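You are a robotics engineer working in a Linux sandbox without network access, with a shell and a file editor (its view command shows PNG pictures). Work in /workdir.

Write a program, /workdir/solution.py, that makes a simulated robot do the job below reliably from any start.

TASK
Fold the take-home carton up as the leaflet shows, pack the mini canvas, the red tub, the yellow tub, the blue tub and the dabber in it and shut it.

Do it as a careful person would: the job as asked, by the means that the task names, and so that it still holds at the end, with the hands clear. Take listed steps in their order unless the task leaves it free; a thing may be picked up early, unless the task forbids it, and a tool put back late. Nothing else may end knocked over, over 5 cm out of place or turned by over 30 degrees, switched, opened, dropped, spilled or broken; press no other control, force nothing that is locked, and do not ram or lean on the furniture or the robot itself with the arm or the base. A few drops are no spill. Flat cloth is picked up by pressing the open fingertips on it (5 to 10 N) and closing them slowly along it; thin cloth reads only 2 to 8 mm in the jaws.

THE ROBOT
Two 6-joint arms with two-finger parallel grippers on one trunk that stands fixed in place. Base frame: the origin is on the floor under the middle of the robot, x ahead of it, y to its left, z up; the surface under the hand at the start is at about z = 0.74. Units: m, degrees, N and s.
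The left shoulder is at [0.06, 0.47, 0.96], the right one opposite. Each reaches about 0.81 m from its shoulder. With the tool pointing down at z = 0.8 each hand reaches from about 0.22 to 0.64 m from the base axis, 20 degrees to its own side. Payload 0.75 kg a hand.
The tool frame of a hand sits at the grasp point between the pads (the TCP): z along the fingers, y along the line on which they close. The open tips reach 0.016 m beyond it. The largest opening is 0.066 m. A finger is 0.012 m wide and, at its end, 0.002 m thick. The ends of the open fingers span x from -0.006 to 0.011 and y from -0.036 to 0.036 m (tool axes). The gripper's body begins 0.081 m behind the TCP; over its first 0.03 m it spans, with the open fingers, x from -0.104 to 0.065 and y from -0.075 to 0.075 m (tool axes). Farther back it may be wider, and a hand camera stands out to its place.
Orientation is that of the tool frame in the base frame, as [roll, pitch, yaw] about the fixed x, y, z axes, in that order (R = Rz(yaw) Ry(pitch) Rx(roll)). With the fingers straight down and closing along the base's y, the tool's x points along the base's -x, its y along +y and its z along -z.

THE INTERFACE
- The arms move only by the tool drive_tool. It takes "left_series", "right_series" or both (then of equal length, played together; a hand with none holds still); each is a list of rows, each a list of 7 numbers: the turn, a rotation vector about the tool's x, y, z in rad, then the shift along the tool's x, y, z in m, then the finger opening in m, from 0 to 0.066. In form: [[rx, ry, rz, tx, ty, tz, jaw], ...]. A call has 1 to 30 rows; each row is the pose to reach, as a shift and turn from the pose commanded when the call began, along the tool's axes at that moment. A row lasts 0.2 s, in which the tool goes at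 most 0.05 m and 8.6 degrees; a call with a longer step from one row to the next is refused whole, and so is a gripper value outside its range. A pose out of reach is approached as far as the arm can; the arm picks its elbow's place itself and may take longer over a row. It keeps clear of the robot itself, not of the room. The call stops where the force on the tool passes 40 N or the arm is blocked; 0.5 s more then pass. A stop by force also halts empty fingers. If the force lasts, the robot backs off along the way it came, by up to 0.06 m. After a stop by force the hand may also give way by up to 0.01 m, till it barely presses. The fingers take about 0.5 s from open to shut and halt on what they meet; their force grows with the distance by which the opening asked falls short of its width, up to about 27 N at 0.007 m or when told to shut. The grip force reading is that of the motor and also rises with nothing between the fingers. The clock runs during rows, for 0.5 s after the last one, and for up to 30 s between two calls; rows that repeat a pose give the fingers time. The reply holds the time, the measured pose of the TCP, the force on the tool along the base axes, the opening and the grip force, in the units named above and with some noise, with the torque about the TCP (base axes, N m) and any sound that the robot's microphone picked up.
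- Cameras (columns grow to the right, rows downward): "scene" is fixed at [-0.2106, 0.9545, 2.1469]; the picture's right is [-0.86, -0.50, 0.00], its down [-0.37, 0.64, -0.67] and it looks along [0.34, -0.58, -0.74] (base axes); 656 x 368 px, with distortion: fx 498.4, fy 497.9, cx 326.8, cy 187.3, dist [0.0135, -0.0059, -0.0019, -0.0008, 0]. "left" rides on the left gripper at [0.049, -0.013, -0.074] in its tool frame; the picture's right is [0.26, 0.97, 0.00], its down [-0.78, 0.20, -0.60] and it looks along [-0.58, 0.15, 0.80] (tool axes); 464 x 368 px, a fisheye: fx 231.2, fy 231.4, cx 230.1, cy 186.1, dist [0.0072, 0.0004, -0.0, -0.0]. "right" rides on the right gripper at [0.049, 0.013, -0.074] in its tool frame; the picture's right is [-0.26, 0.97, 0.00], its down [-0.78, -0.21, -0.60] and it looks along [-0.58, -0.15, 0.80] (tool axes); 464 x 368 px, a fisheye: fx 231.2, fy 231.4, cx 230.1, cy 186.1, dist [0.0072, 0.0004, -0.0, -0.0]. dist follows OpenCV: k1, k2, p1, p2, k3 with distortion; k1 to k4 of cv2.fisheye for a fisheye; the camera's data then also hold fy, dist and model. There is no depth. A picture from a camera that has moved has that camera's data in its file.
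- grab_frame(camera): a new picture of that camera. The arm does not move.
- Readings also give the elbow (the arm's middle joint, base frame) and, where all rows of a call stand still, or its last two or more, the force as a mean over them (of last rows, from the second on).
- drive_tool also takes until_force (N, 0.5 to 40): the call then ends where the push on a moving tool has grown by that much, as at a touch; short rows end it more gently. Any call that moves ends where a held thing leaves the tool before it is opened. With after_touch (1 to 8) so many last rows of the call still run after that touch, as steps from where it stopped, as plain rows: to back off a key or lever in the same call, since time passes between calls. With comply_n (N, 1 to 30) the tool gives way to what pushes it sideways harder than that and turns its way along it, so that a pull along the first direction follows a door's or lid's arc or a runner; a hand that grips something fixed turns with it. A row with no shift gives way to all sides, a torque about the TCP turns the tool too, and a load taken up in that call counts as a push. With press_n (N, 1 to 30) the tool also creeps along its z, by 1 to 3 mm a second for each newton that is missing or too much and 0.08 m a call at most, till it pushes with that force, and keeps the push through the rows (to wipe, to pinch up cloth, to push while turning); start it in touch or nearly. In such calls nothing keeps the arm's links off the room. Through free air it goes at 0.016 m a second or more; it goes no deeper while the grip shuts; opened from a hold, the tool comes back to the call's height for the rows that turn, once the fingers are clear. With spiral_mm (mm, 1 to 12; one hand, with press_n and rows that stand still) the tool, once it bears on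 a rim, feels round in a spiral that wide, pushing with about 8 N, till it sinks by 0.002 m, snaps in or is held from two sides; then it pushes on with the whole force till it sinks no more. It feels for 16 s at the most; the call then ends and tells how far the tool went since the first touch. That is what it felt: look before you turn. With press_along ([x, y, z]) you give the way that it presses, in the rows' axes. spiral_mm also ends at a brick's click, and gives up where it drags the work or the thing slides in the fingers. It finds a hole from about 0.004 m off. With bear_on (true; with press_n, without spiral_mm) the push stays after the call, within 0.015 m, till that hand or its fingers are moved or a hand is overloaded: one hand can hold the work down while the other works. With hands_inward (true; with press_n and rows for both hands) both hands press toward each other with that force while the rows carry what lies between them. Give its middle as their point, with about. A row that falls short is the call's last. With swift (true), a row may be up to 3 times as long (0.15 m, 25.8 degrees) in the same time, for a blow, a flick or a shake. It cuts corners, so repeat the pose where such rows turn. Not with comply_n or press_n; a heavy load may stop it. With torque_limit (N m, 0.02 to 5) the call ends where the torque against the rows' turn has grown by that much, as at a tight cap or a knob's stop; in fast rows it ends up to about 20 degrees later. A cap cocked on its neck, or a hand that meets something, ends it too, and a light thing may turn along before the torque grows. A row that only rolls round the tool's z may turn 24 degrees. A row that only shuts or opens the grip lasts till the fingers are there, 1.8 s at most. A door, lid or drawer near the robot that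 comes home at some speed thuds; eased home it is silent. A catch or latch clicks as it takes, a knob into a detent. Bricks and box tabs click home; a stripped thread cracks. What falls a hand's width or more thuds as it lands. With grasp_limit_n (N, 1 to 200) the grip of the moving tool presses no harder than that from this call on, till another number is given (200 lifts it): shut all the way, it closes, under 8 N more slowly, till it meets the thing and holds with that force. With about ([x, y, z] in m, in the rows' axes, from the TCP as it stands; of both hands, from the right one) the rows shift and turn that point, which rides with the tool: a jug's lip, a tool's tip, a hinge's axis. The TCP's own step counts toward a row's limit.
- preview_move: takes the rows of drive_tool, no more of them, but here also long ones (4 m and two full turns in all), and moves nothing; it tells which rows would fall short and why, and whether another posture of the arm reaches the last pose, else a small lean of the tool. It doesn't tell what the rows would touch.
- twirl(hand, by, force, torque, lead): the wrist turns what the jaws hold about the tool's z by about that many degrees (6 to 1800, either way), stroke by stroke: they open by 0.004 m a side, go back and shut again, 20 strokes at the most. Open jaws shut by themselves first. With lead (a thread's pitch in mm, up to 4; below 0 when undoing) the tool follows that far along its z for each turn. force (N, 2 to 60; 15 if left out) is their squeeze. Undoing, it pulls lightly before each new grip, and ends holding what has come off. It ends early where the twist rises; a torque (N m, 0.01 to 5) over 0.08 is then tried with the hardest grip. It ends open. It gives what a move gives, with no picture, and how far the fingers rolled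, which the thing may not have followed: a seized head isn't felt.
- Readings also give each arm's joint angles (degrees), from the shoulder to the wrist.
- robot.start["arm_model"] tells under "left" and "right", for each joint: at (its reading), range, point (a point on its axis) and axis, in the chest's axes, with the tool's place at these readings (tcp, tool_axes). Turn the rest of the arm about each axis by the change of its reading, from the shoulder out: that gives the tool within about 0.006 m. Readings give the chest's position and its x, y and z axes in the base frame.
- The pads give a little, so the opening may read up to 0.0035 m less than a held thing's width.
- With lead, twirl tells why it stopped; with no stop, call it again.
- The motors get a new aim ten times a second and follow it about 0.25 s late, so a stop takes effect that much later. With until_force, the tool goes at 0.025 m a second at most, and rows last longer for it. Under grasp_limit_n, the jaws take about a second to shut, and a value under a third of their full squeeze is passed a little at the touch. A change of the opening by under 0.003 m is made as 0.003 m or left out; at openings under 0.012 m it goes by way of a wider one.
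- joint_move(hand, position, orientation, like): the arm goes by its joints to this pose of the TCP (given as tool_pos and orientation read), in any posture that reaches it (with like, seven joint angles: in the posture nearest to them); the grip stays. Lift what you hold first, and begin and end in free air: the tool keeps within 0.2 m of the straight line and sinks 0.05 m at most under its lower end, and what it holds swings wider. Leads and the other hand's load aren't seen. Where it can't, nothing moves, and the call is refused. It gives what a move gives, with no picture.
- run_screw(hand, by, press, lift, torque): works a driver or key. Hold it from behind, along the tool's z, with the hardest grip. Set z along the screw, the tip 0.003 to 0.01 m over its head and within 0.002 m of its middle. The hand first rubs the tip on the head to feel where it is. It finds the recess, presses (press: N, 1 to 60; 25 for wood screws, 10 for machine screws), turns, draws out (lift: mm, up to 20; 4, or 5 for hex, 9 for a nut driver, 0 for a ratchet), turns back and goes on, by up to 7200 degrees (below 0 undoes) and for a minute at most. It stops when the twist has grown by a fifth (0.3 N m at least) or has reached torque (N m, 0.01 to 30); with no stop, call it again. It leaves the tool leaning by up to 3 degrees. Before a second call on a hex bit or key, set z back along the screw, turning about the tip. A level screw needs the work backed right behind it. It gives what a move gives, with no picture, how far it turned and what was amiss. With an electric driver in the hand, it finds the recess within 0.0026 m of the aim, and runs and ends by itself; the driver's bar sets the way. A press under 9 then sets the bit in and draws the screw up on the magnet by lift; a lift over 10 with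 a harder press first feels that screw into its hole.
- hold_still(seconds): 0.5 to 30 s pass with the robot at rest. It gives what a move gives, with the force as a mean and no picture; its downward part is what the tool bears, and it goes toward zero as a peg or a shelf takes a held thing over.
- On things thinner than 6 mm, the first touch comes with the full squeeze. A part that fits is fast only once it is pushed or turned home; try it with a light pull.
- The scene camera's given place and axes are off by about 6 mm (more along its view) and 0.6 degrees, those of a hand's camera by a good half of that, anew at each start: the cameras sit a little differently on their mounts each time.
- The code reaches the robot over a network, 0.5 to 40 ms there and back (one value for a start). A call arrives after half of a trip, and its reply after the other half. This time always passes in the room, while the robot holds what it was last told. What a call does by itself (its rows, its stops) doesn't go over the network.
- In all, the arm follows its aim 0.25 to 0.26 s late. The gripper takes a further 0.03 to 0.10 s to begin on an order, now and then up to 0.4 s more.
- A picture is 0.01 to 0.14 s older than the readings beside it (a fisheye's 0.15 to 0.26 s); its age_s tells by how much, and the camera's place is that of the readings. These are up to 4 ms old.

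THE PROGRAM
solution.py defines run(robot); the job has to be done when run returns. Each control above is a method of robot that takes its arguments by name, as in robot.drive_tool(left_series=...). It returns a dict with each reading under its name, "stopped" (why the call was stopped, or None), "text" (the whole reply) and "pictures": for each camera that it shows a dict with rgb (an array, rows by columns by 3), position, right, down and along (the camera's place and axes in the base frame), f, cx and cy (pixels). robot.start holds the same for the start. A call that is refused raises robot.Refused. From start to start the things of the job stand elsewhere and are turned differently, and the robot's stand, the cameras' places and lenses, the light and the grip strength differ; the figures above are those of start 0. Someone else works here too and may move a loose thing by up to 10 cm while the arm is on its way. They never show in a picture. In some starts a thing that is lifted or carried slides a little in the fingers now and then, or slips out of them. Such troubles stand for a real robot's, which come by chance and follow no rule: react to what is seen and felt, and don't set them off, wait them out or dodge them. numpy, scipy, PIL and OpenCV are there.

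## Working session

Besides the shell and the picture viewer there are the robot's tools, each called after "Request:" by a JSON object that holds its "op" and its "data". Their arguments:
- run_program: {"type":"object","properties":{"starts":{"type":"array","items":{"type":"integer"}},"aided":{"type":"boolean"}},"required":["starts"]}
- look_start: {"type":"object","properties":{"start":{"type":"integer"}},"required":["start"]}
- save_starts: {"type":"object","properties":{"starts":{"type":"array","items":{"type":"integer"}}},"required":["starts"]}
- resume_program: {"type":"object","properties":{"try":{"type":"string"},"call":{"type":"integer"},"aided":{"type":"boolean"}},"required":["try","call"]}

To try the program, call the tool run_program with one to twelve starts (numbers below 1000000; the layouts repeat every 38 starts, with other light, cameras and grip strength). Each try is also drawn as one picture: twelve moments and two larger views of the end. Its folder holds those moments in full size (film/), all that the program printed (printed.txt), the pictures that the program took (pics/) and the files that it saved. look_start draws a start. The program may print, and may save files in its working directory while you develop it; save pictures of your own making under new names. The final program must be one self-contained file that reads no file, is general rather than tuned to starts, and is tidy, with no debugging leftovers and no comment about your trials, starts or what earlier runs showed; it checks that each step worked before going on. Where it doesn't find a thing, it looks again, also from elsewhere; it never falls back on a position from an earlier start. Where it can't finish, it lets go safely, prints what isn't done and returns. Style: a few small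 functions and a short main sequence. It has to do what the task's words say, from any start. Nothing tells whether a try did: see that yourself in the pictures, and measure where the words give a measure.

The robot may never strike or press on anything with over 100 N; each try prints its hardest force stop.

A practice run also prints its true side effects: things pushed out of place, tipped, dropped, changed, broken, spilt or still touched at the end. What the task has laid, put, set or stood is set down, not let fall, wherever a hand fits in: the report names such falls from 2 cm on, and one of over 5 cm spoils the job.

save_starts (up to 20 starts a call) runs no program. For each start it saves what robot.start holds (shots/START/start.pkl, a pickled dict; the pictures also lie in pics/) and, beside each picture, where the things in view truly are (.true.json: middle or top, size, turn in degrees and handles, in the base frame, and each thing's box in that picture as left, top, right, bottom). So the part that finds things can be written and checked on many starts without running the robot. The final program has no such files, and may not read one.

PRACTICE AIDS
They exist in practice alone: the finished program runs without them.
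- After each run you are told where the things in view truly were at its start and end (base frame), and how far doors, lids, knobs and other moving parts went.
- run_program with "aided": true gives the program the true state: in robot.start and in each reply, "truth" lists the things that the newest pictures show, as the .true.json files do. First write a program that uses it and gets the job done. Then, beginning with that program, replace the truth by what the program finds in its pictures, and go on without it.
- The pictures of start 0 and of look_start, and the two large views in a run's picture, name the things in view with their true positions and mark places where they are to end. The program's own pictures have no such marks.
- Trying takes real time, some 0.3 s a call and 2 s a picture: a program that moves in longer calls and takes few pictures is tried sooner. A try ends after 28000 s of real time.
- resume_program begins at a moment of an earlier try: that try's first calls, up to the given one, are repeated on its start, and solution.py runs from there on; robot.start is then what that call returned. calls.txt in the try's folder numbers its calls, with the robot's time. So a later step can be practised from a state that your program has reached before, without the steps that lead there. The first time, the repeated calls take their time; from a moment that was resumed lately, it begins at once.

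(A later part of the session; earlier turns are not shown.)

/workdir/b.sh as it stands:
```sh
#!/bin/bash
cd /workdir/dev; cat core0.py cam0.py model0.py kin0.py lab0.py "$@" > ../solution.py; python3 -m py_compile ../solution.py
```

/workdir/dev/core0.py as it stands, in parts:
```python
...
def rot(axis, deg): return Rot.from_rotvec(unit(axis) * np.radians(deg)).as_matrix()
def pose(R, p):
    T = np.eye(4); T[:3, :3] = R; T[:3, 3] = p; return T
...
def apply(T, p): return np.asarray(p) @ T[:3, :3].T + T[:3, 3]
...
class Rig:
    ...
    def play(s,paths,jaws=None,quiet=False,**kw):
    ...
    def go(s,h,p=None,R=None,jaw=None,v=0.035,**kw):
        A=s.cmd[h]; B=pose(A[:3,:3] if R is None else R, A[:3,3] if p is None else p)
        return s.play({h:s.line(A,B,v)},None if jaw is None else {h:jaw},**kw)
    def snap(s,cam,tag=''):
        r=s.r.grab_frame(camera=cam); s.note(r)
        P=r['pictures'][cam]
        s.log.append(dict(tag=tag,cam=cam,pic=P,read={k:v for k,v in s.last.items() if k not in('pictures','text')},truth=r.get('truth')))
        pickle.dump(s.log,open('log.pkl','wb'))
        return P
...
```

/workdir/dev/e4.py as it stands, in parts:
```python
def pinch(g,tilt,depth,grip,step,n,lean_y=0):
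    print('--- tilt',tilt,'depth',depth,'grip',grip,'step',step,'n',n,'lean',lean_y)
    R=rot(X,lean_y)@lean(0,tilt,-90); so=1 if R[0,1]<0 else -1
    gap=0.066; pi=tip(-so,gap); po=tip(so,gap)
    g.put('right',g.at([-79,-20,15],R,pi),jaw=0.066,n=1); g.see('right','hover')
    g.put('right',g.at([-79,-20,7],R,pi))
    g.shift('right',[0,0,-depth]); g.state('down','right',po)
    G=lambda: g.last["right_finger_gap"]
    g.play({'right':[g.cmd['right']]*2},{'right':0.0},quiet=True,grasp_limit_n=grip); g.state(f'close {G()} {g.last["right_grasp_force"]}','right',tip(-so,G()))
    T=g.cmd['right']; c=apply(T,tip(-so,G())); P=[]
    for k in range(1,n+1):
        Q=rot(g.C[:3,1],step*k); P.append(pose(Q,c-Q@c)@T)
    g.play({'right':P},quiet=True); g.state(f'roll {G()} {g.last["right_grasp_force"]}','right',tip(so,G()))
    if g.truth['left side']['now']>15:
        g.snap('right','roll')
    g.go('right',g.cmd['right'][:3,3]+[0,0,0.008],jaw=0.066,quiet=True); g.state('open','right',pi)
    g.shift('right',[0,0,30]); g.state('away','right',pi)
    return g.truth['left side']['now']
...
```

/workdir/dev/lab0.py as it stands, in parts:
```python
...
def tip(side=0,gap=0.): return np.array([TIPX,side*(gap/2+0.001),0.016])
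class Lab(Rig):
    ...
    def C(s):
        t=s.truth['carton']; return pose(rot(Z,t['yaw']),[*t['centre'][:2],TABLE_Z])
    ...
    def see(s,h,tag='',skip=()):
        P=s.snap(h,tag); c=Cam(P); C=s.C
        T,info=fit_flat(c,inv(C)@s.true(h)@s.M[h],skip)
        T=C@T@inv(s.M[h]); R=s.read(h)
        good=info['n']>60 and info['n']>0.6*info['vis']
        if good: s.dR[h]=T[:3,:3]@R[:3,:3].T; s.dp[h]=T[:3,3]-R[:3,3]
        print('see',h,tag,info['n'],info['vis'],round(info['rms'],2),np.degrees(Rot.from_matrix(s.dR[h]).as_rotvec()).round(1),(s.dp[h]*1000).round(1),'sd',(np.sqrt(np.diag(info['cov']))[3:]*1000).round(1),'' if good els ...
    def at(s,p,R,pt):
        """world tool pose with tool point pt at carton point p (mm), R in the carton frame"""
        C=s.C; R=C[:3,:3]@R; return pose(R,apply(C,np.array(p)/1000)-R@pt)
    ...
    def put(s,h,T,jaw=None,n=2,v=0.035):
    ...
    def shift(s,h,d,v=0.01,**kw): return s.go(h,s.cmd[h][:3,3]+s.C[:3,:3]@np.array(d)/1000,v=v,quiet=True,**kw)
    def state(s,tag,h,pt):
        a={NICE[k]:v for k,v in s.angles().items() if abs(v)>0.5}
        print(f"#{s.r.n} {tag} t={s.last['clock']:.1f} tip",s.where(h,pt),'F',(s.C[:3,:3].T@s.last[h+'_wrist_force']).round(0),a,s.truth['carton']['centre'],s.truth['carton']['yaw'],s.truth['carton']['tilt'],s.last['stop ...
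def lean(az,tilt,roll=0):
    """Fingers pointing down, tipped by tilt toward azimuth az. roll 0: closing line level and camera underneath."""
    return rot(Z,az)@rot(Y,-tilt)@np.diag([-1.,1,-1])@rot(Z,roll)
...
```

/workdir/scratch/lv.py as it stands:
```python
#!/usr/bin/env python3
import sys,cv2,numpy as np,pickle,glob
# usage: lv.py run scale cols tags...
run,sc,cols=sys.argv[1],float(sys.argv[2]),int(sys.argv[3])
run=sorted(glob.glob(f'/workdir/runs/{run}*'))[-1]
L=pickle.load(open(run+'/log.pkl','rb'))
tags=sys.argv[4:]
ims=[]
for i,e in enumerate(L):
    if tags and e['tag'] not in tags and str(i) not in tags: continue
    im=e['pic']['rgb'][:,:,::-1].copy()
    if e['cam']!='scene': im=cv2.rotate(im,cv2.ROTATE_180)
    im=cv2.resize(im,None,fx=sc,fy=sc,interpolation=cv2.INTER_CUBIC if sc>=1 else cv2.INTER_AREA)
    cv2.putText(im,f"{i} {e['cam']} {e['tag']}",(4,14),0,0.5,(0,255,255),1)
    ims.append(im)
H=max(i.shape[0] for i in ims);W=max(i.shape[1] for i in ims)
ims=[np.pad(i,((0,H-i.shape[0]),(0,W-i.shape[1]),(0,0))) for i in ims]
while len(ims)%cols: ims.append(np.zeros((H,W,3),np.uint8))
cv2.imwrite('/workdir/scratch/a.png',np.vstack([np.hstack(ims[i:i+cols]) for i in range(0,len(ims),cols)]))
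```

```bash
cd /workdir; tail -n +3 runs/011*/log.txt
```

```text
see right hover 225 228 0.25 [ 1.2  1.  -1.5] [-0.2 -0.9  4.8] sd [0.6 1.6 1. ] 
--- tilt 2 depth 8 grip 4 step 7 n 2 lean 0
see right hover 158 162 0.25 [ 0.9  0.8 -0.1] [-0.1 -1.9  2.3] sd [0.3 2.  1. ] 
#9 down t=7.6 tip [-145.   -17.8    1.7] F [ 0. -1.  9.] {} [0.418, -0.075, 0.741] 2.0 0 
#10 close 0.0602 3.7 t=13.3 tip [-78.1 -17.8   4.8] F [ 0. -3.  9.] {} [0.417, -0.075, 0.741] 2.0 0 
#11 roll 0.0427 0.0 t=15.0 tip [-126.7  -20.1   13.2] F [-1. -3.  5.] {'sideL': 1.2} [0.412, -0.076, 0.742] 1.0 0 
#12 open t=16.2 tip [-82.  -18.5   4. ] F [-2. -0.  2.] {'sideL': 1.2} [0.416, -0.074, 0.741] 2.0 0 
#13 away t=17.5 tip [-83.5 -21.9  25.8] F [ 3.  5. -4.] {'sideL': 1.2} [0.416, -0.074, 0.742] 2.0 0 
--- tilt 2 depth 8 grip 4 step 7 n 5 lean 0
see right hover 158 164 0.23 [1.2 0.9 0.6] [-0.3 -4.5  0.1] sd [0.3 2.3 1.1] 
#20 down t=22.0 tip [-146.4  -18.7   -0.1] F [-4. -7. 11.] {'sideL': 1.2} [0.416, -0.073, 0.741] 2.0 0 
#21 close 0.0586 3.5 t=27.7 tip [-79.2 -18.    2.8] F [-1. -3.  8.] {'sideL': 1.1} [0.415, -0.073, 0.741] 2.0 0 
#22 roll 0.0351 0.1 t=29.9 tip [-123.3  -21.9   25.3] F [-4. -5.  3.] {'sideL': 1.1} [0.414, -0.072, 0.742] 1.0 0 
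#23 open t=31.1 tip [-85.  -19.3   1.3] F [-2. -2.  2.] {'sideL': 1.1} [0.416, -0.071, 0.742] 2.0 0 
#24 away t=32.4 tip [-84.8 -21.4  21.8] F [ 3.  3. -4.] {'sideL': 1.1} [0.416, -0.071, 0.742] 2.0 0 
--- tilt 2 depth 10 grip 7 step 7 n 2 lean 0
see right hover 160 164 0.23 [1.2 0.9 0.7] [-1.1 -4.4  0.7] sd [0.3 2.3 1.1] 
#31 down t=37.7 tip [-146.   -19.6    0.1] F [-2. -2. 15.] {'sideL': 1.1} [0.416, -0.071, 0.741] 2.0 0 
#32 close 0.0597 6.6 t=43.4 tip [-78.5 -20.5   3.2] F [-0. -1. 14.] {'sideL': 1.0} [0.414, -0.071, 0.741] 1.0 0 
#33 roll 0.0567 0.0 t=44.3 tip [-136.6  -23.1   13.1] F [-4. -8. 13.] {} [0.414, -0.071, 0.741] 1.0 0 
#34 open t=45.5 tip [-80.1 -21.3   2.7] F [-3. -3.  3.] {} [0.416, -0.07, 0.741] 2.0 0 
#35 away t=46.8 tip [-83.9 -25.2  19.4] F [ 2.  3. -4.] {} [0.415, -0.071, 0.742] 2.0 0 
--- tilt 2 depth 10 grip 7 step 7 n 5 lean 0
see right hover 169 173 0.25 [1.1 1.1 0.9] [-0.6 -4.  -0.6] sd [0.3 2.2 1. ] 
#42 down t=51.5 tip [-146.6  -20.2   -1.1] F [-1. -4. 14.] {} [0.415, -0.071, 0.742] 2.0 0 
#43 close 0.0581 6.6 t=57.2 tip [-80.5 -21.1   1.9] F [-3. -5. 13.] {} [0.414, -0.071, 0.741] 1.0 0 
#44 roll 0.0418 0.1 t=58.8 tip [-119.8  -25.2   24.7] F [-6. -6.  5.] {} [0.409, -0.071, 0.741] 1.0 0 
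#45 open t=59.5 tip [-82.2 -24.6  -0.1] F [2. 2. 6.] {} [0.413, -0.068, 0.741] 1.0 0 
#46 away t=60.8 tip [-83.1 -27.   17.7] F [ 5.  6. -5.] {} [0.413, -0.068, 0.742] 1.0 0 
--- tilt 2 depth 6 grip 2 step 7 n 2 lean 0
see right hover 163 166 0.24 [1.  1.  0.4] [ 0.2 -2.9  0.5] sd [0.3 2.1 1. ] 
#53 down t=65.9 tip [-146.   -20.4    0.2] F [ 1. -1.  9.] {} [0.413, -0.068, 0.742] 1.0 0 
#54 close 0.0464 3.5 t=71.6 tip [-90.7 -20.3   3. ] F [-0.  0.  6.] {} [0.414, -0.068, 0.741] 0.0 0 
#55 roll 0.034 0.8 t=73.0 tip [-129.3  -23.1    9.4] F [-2. -6.  5.] {'sideL': 0.8} [0.412, -0.068, 0.741] 0.0 0 
#56 open t=74.2 tip [-93.7 -22.    2.4] F [-1. -2.  1.] {} [0.422, -0.065, 0.741] 1.0 0 
#57 away t=75.5 tip [-95.4 -24.9  22.9] F [ 4.  5. -5.] {} [0.421, -0.066, 0.741] 1.0 0 
--- tilt 2 depth 8 grip 4 step 7 n 3 lean 25
see right hover 180 183 0.22 [ 0.7 -0.7 -0.4] [ 4.2 -5.8  1.3] sd [0.4 3.3 0.9] 
#64 down t=80.7 tip [-146.1  -18.1    1.9] F [-5. -7. 15.] {} [0.422, -0.065, 0.741] 1.0 0 
#65 close 0.0586 3.2 t=86.4 tip [-80.7 -17.4   4.6] F [-4. -5. 11.] {} [0.423, -0.065, 0.741] 1.0 0 
#66 roll 0.0432 0.2 t=88.0 tip [-125.8  -22.5   18.6] F [-2. -3.  4.] {'sideL': 0.8} [0.42, -0.064, 0.741] 0.0 0 
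#67 open t=88.7 tip [-83.3 -22.4   3.7] F [1. 2. 0.] {'sideL': 0.8} [0.426, -0.06, 0.742] 1.0 0 
#68 away t=90.1 tip [-83.5 -24.3  26.4] F [ 4.  5. -5.] {'sideL': 0.8} [0.425, -0.061, 0.742] 1.0 0 
```

```bash
cd /workdir; cat > dev/e5.py <<'EOF'
def main(g):
    R=lean(0,0,-90); so=1 if R[0,1]<0 else -1
    G=lambda: g.last["right_finger_gap"]
    g.put('right',g.at([-20,40,40],R,tip()),n=0); g.see('right','hover')
    g.put('right',g.at([-20,40,5],R,tip()),n=1); g.shift('right',[0,0,-6]); g.state('press','right',tip())
    g.shift('right',[-45,0,0]); g.state('dragged','right',tip()); g.shift('right',[0,0,30])
    R=lean(0,8,-90); gap=0.066; pi=tip(-so,gap); po=tip(so,gap)
    g.put('right',g.at([-80,-20,18],R,pi),n=0); g.see('right','hover')
    g.put('right',g.at([-80,-20,6],R,pi),n=1)
    g.shift('right',[0,0,-7]); g.state('down','right',po)
    g.go('right',jaw=0.056,quiet=True); g.state(f'close {G()} {g.last["right_grasp_force"]}','right',tip(-so,G()))
    g.snap('right','closed')
    for k,gp in enumerate([0.056,0.053,0.053,0.050,0.047,0.044,0.040,0.034,0.028,0.02,0.012]):
        T=g.cmd['right']; c=apply(T,tip(-so,g.jaw['right'])); Q=rot(g.C[:3,1],6 if k<5 else 0)
        T=pose(Q,c-Q@c)@T
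        if k>0: T=T@pose(np.eye(3),[0,-so*(g.jaw['right']-gp)/2,0])
        g.play({'right':[T]},{'right':gp},quiet=True); g.state(f'roll {G()} {g.last["right_grasp_force"]}','right',tip(-so,G()))
        if k in (2,6,10): g.snap('right','roll')
EOF
./b.sh e5.py
```

```text
(no output)
```

Request:
{"op": "run_program", "data": {"starts": [15], "aided": true}}

```text
start 15: the program ran to its end; ended at 24 s after 28 calls; force stops 0; side effects: none; picture: runs/012_start15/film.png
truly, at the start (base frame, m): take-home carton middle [0.418, -0.075, 0.741], turned 2.0 degrees; mini canvas middle [0.511, -0.337, 0.754], turned -70.0 degrees; take-home carton inside top [0.418, -0.073, 0.743], turned 2.0 degrees; red tub middle [0.462, 0.522, 0.756], turned 165.0 degrees; yellow tub middle [0.444, 0.453, 0.756], turned -155.0 degrees; blue tub middle [0.426, 0.383, 0.756], turned -115.0 degrees; dabber middle [0.401, -0.372, 0.754], turned 20.0 degrees; take-home carton left side middle [0.303, -0.08, 0.741], turned to 0.0 degrees (shut 90.0, open 0.0); take-home carton left front ear middle [0.308, -0.202, 0.741], turned to -0.0 degrees (shut 90.0, open 0.0); take-home carton left back ear middle [0.298, 0.04, 0.741], turned to 0.0 degrees (shut 90.0, open 0.0); take-home carton front wall middle [0.423, -0.196, 0.741], turned to -0.0 degrees (shut 90.0, open 0.0); take-home carton back wall middle [0.413, 0.046, 0.741], turned to -0.0 degrees (shut 90.0, open 0.0); take-home carton wall top middle [0.424, -0.223, 0.741], turned to -0.0 degrees (shut 90.0, open 0.0); take-home carton inner wall middle [0.425, -0.25, 0.741], turned to 0.0 degrees (shut 90.0, open 0.0); take-home carton right side middle [0.534, -0.07, 0.741], turned to 0.0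 degrees (shut 90.0, open 0.0); take-home carton lid flap middle [0.404, 0.272, 0.741], turned to 0.0 degrees (shut 90.0, open 0.0)
truly, at the end (base frame, m): take-home carton middle [0.376, -0.084, 0.742], turned 1.0 degrees; mini canvas middle [0.511, -0.337, 0.754], turned -70.0 degrees; take-home carton inside top [0.376, -0.082, 0.743], turned 1.0 degrees; red tub middle [0.462, 0.522, 0.756], turned 165.0 degrees; yellow tub middle [0.444, 0.453, 0.756], turned -155.0 degrees; blue tub middle [0.426, 0.383, 0.756], turned -115.0 degrees; dabber middle [0.401, -0.372, 0.754], turned 20.0 degrees; take-home carton left side middle [0.26, -0.086, 0.742], turned to -0.7 degrees (shut 90.0, open 0.0); take-home carton left front ear middle [0.263, -0.208, 0.742], turned to 0.0 degrees (shut 90.0, open 0.0); take-home carton left back ear middle [0.258, 0.034, 0.741], turned to 0.0 degrees (shut 90.0, open 0.0); take-home carton front wall middle [0.378, -0.204, 0.742], turned to -0.0 degrees (shut 90.0, open 0.0); take-home carton back wall middle [0.373, 0.037, 0.742], turned to -0.1 degrees (shut 90.0, open 0.0); take-home carton wall top middle [0.379, -0.232, 0.742], turned to -0.0 degrees (shut 90.0, open 0.0); take-home carton inner wall middle [0.379, -0.259, 0.742], turned to -0.0 degrees (shut 90.0, open 0.0); take-home carton right side middle [0.491, -0.081, 0.742], turned to 0.0 degrees (shut 90.0, open 0.0); take-home carton right front ear middle [0.494, -0.204, 0.742], turned to 0.0 degrees (shut 90.0, open 0.0)
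truly, parts that move: take-home carton left side turns from 90 (shut) to 0 (open) degrees: 0 at the start, -3.2 to 0 on the way, -0.7 at the end; take-home carton left front ear turns from 90 (shut) to 0 (open) degrees: -0 at the start, -0 to -0 on the way, 0 at the end; take-home carton left back ear turns from 90 (shut) to 0 (open) degrees: 0 at the start, 0 to 0 on the way, 0 at the end; take-home carton front wall turns from 90 (shut) to 0 (open) degrees: -0 at the start, -0 to -0 on the way, -0 at the end; take-home carton back wall turns from 90 (shut) to 0 (open) degrees: -0 at the start, -0.4 to -0 on the way, -0.1 at the end; take-home carton wall top turns from 90 (shut) to 0 (open) degrees: -0 at the start, -0 to -0 on the way, -0 at the end; take-home carton inner wall turns from 90 (shut) to 0 (open) degrees: 0 at the start, 0 to 0 on the way, -0 at the end; take-home carton right side turns from 90 (shut) to 0 (open) degrees: 0 at the start, 0 to 0 on the way, 0 at the end
```

```bash
cd /workdir; tail -n +3 runs/012*/log.txt; python3 scratch/lv.py 012 1 4 2 3 4 5
```

```text
see right hover 158 158 0.21 [ 1.6  1.1 -0.9] [-1.  -1.6  5.5] sd [0.8 1.4 0.3] 
#5 press t=5.5 tip [-17.4  39.8   7.9] F [ -8. -11.  13.] {} [0.419, -0.074, 0.741] 2.0 0 
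#6 dragged t=7.0 tip [-22.1  40.    8.6] F [11.  5.  9.] {} [0.394, -0.076, 0.741] 1.0 0 
see right hover 164 178 0.3 [ 0.3  1.7 -0.2] [ 0.7 -0.8 -0. ] sd [0.5 2.2 0.9] 
   !! ["right hand out of reach, approached as far as the arm can: row 1 (row 1: the arm would meet the robot's body; short by 0.01 m and 0.0 degrees)"]
   !! ["right hand out of reach, approached as far as the arm can: row 1 (row 1: the arm would meet the robot's body; short by 0.004 m and 0.0 degrees)"]
#12 down t=11.6 tip [-136.7  -15.6    1.1] F [2. 0. 6.] {'sideL': -2.7} [0.375, -0.084, 0.748] 1.0 3 
#13 close 0.0559 0.0 t=12.5 tip [-77.1 -16.1   9.4] F [2. 2. 3.] {'sideL': -3.2} [0.376, -0.083, 0.75] 1.0 4 
#15 roll 0.0559 0.2 t=13.2 tip [-81.1 -17.5   7.2] F [-3. -6.  3.] {'sideL': -0.7} [0.376, -0.084, 0.742] 1.0 0 
#16 roll 0.0529 0.0 t=13.9 tip [-80.9 -18.    7. ] F [-4. -7.  2.] {'sideL': -0.7} [0.376, -0.084, 0.742] 1.0 0 
#17 roll 0.0529 0.0 t=14.6 tip [-81.4 -17.8   7.5] F [-4. -6.  3.] {'sideL': -0.7} [0.376, -0.084, 0.742] 1.0 0 
#19 roll 0.05 0.1 t=15.8 tip [-82.7 -16.    7.7] F [-5. -6.  3.] {'sideL': -0.7} [0.376, -0.084, 0.742] 1.0 0 
#20 roll 0.047 0.1 t=17.0 tip [-82.  -16.4   7.4] F [-6. -6.  3.] {'sideL': -0.7} [0.376, -0.084, 0.742] 1.0 0 
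#21 roll 0.044 0.1 t=18.2 tip [-83.  -16.1   6.7] F [-5. -6.  3.] {'sideL': -0.7} [0.376, -0.084, 0.742] 1.0 0 
#22 roll 0.04 0.1 t=19.4 tip [-83.4 -15.7   7.1] F [-6. -6.  3.] {'sideL': -0.7} [0.376, -0.084, 0.742] 1.0 0 
#24 roll 0.034 0.0 t=20.6 tip [-83.9 -15.2   7.9] F [-6. -6.  3.] {'sideL': -0.7} [0.376, -0.084, 0.742] 1.0 0 
#25 roll 0.0278 0.1 t=21.8 tip [-83.  -16.3   7.7] F [-5. -7.  4.] {'sideL': -0.7} [0.376, -0.084, 0.742] 1.0 0 
#26 roll 0.02 0.0 t=23.1 tip [-84.  -15.6   7.1] F [-6. -6.  2.] {'sideL': -0.7} [0.376, -0.084, 0.742] 1.0 0 
#27 roll 0.0119 0.0 t=24.2 tip [-83.9 -15.6   7.5] F [-5. -7.  2.] {'sideL': -0.7} [0.376, -0.084, 0.742] 1.0 0 
```

View /workdir/scratch/a.png

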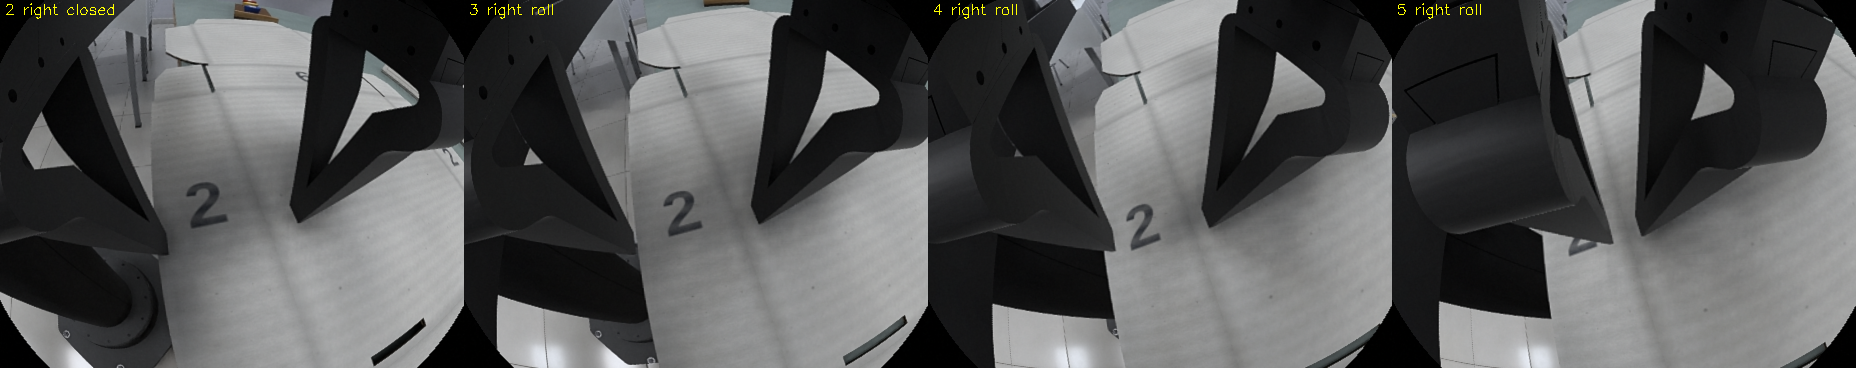

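```bash
cd /workdir; ls; ls dev scratch runs; wc -l dev/*.py; cat b.sh r.sh
```

```text
__pycache__
b.sh
dev
pics
r.sh
runs
scratch
shots
solution.py
start0
dev:
cam0.py
core0.py
e1.py
e2.py
e3.py
e4.py
e5.py
kin0.py
lab0.py
model0.py

runs:
002_start0
003_start0
004_start15
005_start15
006_start15
007_start15
008_start15
009_start15
010_start15
011_start15
012_start15

scratch:
a.png
b.png
bundle.py
fing.py
fing2.py
flatfit.py
geo.py
l.png
lv.py
m.png
meanblank.npy
r.png
rect.py
t.py
v.py
   32 dev/cam0.py
   66 dev/core0.py
   24 dev/e1.py
   21 dev/e2.py
   15 dev/e3.py
   23 dev/e4.py
   18 dev/e5.py
   25 dev/kin0.py
  127 dev/lab0.py
   49 dev/model0.py
  400 total
#!/bin/bash
cd /workdir/dev; cat core0.py cam0.py model0.py kin0.py lab0.py "$@" > ../solution.py; python3 -m py_compile ../solution.py
#!/bin/bash
# r.sh try call files...
T=$1; N=$2; shift 2; /workdir/b.sh "$@"
python3 - <<PY
import pickle,glob
S=pickle.load(open(sorted(glob.glob('/workdir/runs/$T*'))[-1]+'/states.pkl','rb'))
open('/workdir/solution.py','a').write('\nRESUME=($N,%r)\n'%S[$N])
PY
```

```bash
cd /workdir; cat dev/core0.py dev/cam0.py dev/model0.py dev/kin0.py
```

```text
import numpy as np, pickle, cv2
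from scipy.spatial.transform import Rotation as Rot

HANDS = ('left', 'right')
def unit(v):
    v = np.asarray(v, float); return v / np.linalg.norm(v)
def rot(axis, deg): return Rot.from_rotvec(unit(axis) * np.radians(deg)).as_matrix()
def pose(R, p):
    T = np.eye(4); T[:3, :3] = R; T[:3, 3] = p; return T
def inv(T): return pose(T[:3, :3].T, -T[:3, :3].T @ T[:3, 3])
def apply(T, p): return np.asarray(p) @ T[:3, :3].T + T[:3, 3]
def aim(z, y):
    z = unit(z); y = unit(np.asarray(y, float) - z * np.dot(y, z)); return np.column_stack([np.cross(y, z), y, z])
def down(yaw=0, pitch=0, roll=0):
    return rot([0,0,1],yaw) @ rot([0,1,0],-pitch) @ rot([1,0,0],roll) @ np.diag([-1., 1, -1])

class Rig:
    def __init__(s, robot):
        s.r = robot; s.last = robot.start; s.log=[]
        s.cmd = {h: s.read(h) for h in HANDS}
        s.jaw = {h: s.last[h+'_finger_gap'] for h in HANDS}
        s.jaw = {h: 0.066 if j>0.063 else (0.0 if j<0.004 else j) for h,j in s.jaw.items()}
        s.truth={}
        s.note(robot.start)
    def note(s, r):
        for t in r.get('truth') or []: s.truth[t['name'].replace('take-home ','').replace('carton ','')]=dict(t,clock=s.last['clock'])
    def read(s, h):
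        return pose(Rot.from_euler('xyz', s.last[h+'_orientation'], degrees=True).as_matrix(), s.last[h+'_tool_pos'])
    def rows(s,h,path,jaws):
        I=inv(s.cmd[h]); out=[]
        for T,j in zip(path,jaws):
            D=I@T; out.append([float(x) for x in [*Rot.from_matrix(D[:3,:3]).as_rotvec(),*D[:3,3],j]])
        return out
    def play(s,paths,jaws=None,quiet=False,**kw):
        jaws=jaws or {}
        n=len(next(iter(paths.values())))
        J={h:(np.broadcast_to(jaws.get(h,s.jaw[h]),(n,))) for h in paths}
        for i in range(0,n,30):
            s.last=s.r.drive_tool(**{h+'_series':s.rows(h,P[i:i+30],J[h][i:i+30]) for h,P in paths.items()},**kw)
            s.note(s.last)
            for h,P in paths.items():
                s.cmd[h]=P[i:i+30][-1]; s.jaw[h]=float(J[h][i:i+30][-1])
            extra=[l for l in s.last['text'].split('\n') if not l.startswith(('left_','right_','clock','chest','left joints','right joints'))]
            if extra: print('   !!',extra)
            if s.last['stopped'] or 'out of reach' in s.last['text']:
                for h in paths: s.cmd[h]=s.read(h)
                break
        if not quiet:
            for h in paths:
                print(f"t={s.last['clock']:.1f}",h,'cmd',(paths[h][-1][:3,3]*1000).round(1),'err',((s.read(h)-paths[h][-1])[:3,3]*1000).round(1),'F',s.last[h+'_wrist_force'],'gap',s.last[h+'_finger_gap'],s.last['stopped'] or '')
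        return s.last
    def line(s,A,B,v=0.035,w=7):
        rv=Rot.from_matrix(A[:3,:3].T@B[:3,:3]).as_rotvec(); d=B[:3,3]-A[:3,3]
        n=int(max(1,np.ceil(np.linalg.norm(d)/v),np.ceil(np.degrees(np.linalg.norm(rv))/w)))
        return [pose(A[:3,:3]@Rot.from_rotvec(rv*k/n).as_matrix(),A[:3,3]+d*k/n) for k in range(1,n+1)]
    def go(s,h,p=None,R=None,jaw=None,v=0.035,**kw):
        A=s.cmd[h]; B=pose(A[:3,:3] if R is None else R, A[:3,3] if p is None else p)
        return s.play({h:s.line(A,B,v)},None if jaw is None else {h:jaw},**kw)
    def snap(s,cam,tag=''):
        r=s.r.grab_frame(camera=cam); s.note(r)
        P=r['pictures'][cam]
        s.log.append(dict(tag=tag,cam=cam,pic=P,read={k:v for k,v in s.last.items() if k not in('pictures','text')},truth=r.get('truth')))
        pickle.dump(s.log,open('log.pkl','wb'))
        return P
    def angles(s):
        return {k:t['now'] for k,t in s.truth.items() if 'now' in t and t['clock']==s.last['clock']}
class Cam:
    """A picture with its lens and its place (camera to base)."""
    def __init__(s, pic):
        s.rgb = pic['rgb']; s.fish = pic.get('model') == 'fisheye'
        s.f = np.array([pic['f'], pic.get('fy', pic['f'])]); s.c = np.array([pic['cx'], pic['cy']])
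        s.k = np.zeros(5); d = np.asarray(pic.get('dist', []), float); s.k[:len(d)] = d
        R = np.column_stack([pic['right'], pic['down'], pic['along']])
        s.T = pose(Rot.from_matrix(R).as_matrix(), pic['position'])
    def lens(s, q):
        q = np.asarray(q, float); k = s.k
        if s.fish:
            r = np.hypot(q[..., 0], q[..., 1]) + 1e-12; t = np.arctan2(r, q[..., 2]); t2 = t * t
            xy = q[..., :2] * (t * (1 + t2 * (k[0] + t2 * (k[1] + t2 * (k[2] + t2 * k[3])))) / r)[..., None]
        else:
            z = np.maximum(q[..., 2], 1e-3); x, y = q[..., 0] / z, q[..., 1] / z; r2 = np.minimum(x * x + y * y, 3)
            g = 1 + r2 * (k[0] + r2 * (k[1] + r2 * k[4]))
            xy = np.stack([x * g + 2 * k[2] * x * y + k[3] * (r2 + 2 * x * x), y * g + k[2] * (r2 + 2 * y * y) + 2 * k[3] * x * y], -1)
        return xy * s.f + s.c
    def project(s, p, T=None):
        return s.lens(apply(inv(s.T if T is None else T), p))
    def ray(s, uv):
        xy = (np.asarray(uv, float) - s.c) / s.f; g = xy.copy()
        for _ in range(8):
            if s.fish:
                t = np.linalg.norm(g, axis=-1, keepdims=True) + 1e-12
                q = np.concatenate([g / t * np.sin(t), np.cos(t)], -1)
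            else: q = np.concatenate([g, np.ones_like(g[..., :1])], -1)
            g = g + xy - (s.lens(q) - s.c) / s.f
        return q / np.linalg.norm(q, axis=-1, keepdims=True)
    def on_plane(s, uv, z, T=None):
        T = s.T if T is None else T; d = s.ray(uv) @ T[:3, :3].T
        return T[:3, 3] + d * ((z - T[2, 3]) / d[..., 2])[..., None]
from scipy import ndimage
TABLE_Z = 0.74
CARD = 0.0028
def _mirror(half): return half + [(-u, v) for u, v in half[::-1]]
def _blank():
    """name: (parent, point on the crease, crease axis, outline), in mm on the flat blank."""
    P = {'base': (None, (0, 0), (1, 0), _mirror([(91.5, -96.5), (91.5, 96.5)])),
         'front': ('base', (0, -96.5), (-1, 0), _mirror([(93.6, -144.7), (93.6, -96.5)])),
         'top': ('front', (0, -144.7), (-1, 0), _mirror([(89.7, -151.5), (90, -144.7)])),
         'inner': ('top', (0, -151.5), (-1, 0), _mirror([(32.5, -196.1), (35, -199), (66, -199), (68.5, -196.1), (86.6, -196.1), (89.7, -151.5)])),
         'back': ('base', (0, 96.5), (1, 0), _mirror([(92, 96.5), (92, 144.5)])),
         'lid': ('back', (0, 144.5), (1, 0), _mirror([(86.7, 144.5), (86.7, 327.7)])),
         'flap': ('lid', (0, 327.7), (1, 0), _mirror([(81.5, 327.7), (69.5, 366.4)]))}
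    for n, s in (('L', -1), ('R', 1)):
        f = lambda pts: [(s * u, v) for u, v in pts][::s]
        P['side' + n] = ('base', (s * 91.5, 0), (0, -s), f([(91.5, -93.3), (140, -93.3), (140, 93.3), (91.5, 93.3)]))
        P['fear' + n] = ('side' + n, (0, -93.3), (-1, 0), f([(95.3, -152), (128, -152), (138.1, -133), (138.1, -93.3), (95.3, -93.3)]))
        P['bear' + n] = ('side' + n, (0, 93.3), (1, 0), f([(95.3, 93.3), (138.1, 93.3), (138.1, 128), (128, 147.1), (95.3, 147.1)]))
        P['wing' + n] = ('lid', (s * 86.7, 0), (0, -s), f([(86.7, 149.2), (97, 152.4), (107, 160.6), (117, 173.6), (127.3, 193), (127.3, 304.5), (86.7, 320.2)]))
    return {n: (p, np.array([*h, 0]) / 1000 + [0, 0, CARD / 2], np.array([*a, 0.]), np.array(o) / 1000) for n, (p, h, a, o) in P.items()}
PANELS = _blank()
SLOTS = [np.array([(s * 33, -92.1), (s * 69.5, -92.1), (s * 69.5, -87.3), (s * 33, -87.3)][::s]) / 1000 for s in (-1, 1)]

def fold(angles):
    """Each panel's place in the carton's frame at these crease angles."""
    F = {'base': np.eye(4)}
    for n, (parent, h, axis, _) in PANELS.items():
        if parent:
            R = rot(axis, angles.get(n, 0.)); F[n] = F[parent] @ pose(R, h - R @ h)
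    return F

def inside(poly, q):
    a, b = poly, np.roll(poly, -1, 0); x, y = q[:, :1], q[:, 1:2]
    cross = ((a[:, 1] > y) != (b[:, 1] > y)) & (x < (b[:, 0] - a[:, 0]) * (y - a[:, 1]) / (b[:, 1] - a[:, 1] + 1e-12) + a[:, 0])
    return cross.sum(1) % 2 == 1

def rim_points(step=0.004):
    """Points on the blank's cut outline: panel, place, outward normal."""
    out = []
    for n, (_, _, _, o) in PANELS.items():
        for a, b in zip(o, np.roll(o, -1, 0)):
            L = np.linalg.norm(b - a); d = (b - a) / L; k = int(L / step)
            for t in (np.arange(k) + .5) / max(k, 1):
                out.append((n, a + (b - a) * t, np.array([d[1], -d[0]])))
    names, p, nrm = (np.array(x) for x in zip(*out))
    gap = np.ones(len(p))
    for off in (0.006, 0.001):
        for _, _, _, o in PANELS.values(): gap[inside(o, p + off * nrm)] = off
    return names, p, nrm, gap
SHOULDER = {'left': np.array([0.06, 0.47, 0.96]), 'right': np.array([0.06, -0.47, 0.96])}
UPPER, KINK, FORE, HAND = np.hypot(0.3, 0.06), np.degrees(np.arctan(0.2)), 0.3, 0.1997
X, Y, Z = np.eye(3)
TOOL = np.array([[0, 0, 1], [0, 1, 0], [-1, 0, 0.]])
def joints_of(h, reading):
    q = np.delete(np.array(reading[h + '_joint angles'], float), 2)
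    return q * ([-1, 1, 1, -1, 1, -1] if h == 'left' else 1)
def chain(h, q):
    """Tool pose, and each joint's point and axis."""
    R0 = rot(Z, q[0]); s = SHOULDER[h]
    e = s + R0 @ rot(Y, q[1] + KINK) @ Z * UPPER
    R2 = R0 @ rot(Y, q[1] + q[2] - 90); w = e + R2[:, 0] * FORE
    R3 = R2 @ rot(X, q[3]); R5 = R3 @ rot(Y, q[4]) @ rot(X, q[5])
    return pose(R5 @ TOOL, w + R5[:, 0] * HAND), np.array([s, s, e, w, w, w]), np.array([Z, R0[:, 1], R0[:, 1], R2[:, 0], R3[:, 1], R5[:, 0]])
def solve(h, T, like=None):
    d = T[:3, 3] - HAND * T[:3, 2] - SHOULDER[h]; L = np.linalg.norm(d)
    q0 = np.degrees(np.arctan2(d[1], d[0]))
    bend = np.degrees(np.arccos(np.clip((L * L - UPPER ** 2 - FORE ** 2) / (2 * UPPER * FORE), -1, 1)))
    lean = np.degrees(np.arctan2(np.hypot(d[0], d[1]), d[2]) - np.arctan2(FORE * np.sin(np.radians(bend)), UPPER + FORE * np.cos(np.radians(bend))))
    q1, q2 = lean - KINK, bend + KINK
    M = (rot(Z, q0) @ rot(Y, q1 + q2 - 90)).T @ T[:3, :3] @ TOOL.T
    q4 = np.degrees(np.arccos(np.clip(M[0, 0], -1, 1))); q3 = np.degrees(np.arctan2(M[1, 0], -M[2, 0])); q5 = np.degrees(np.arctan2(M[0, 1], M[0, 2]))
    q = np.array([q0, q1, q2, q3, q4, q5])
    if like is not None and like[4] < 0: q[3:] = (q3 + 360) % 360 - 180, -q4, (q5 + 360) % 360 - 180
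    return q, L
```

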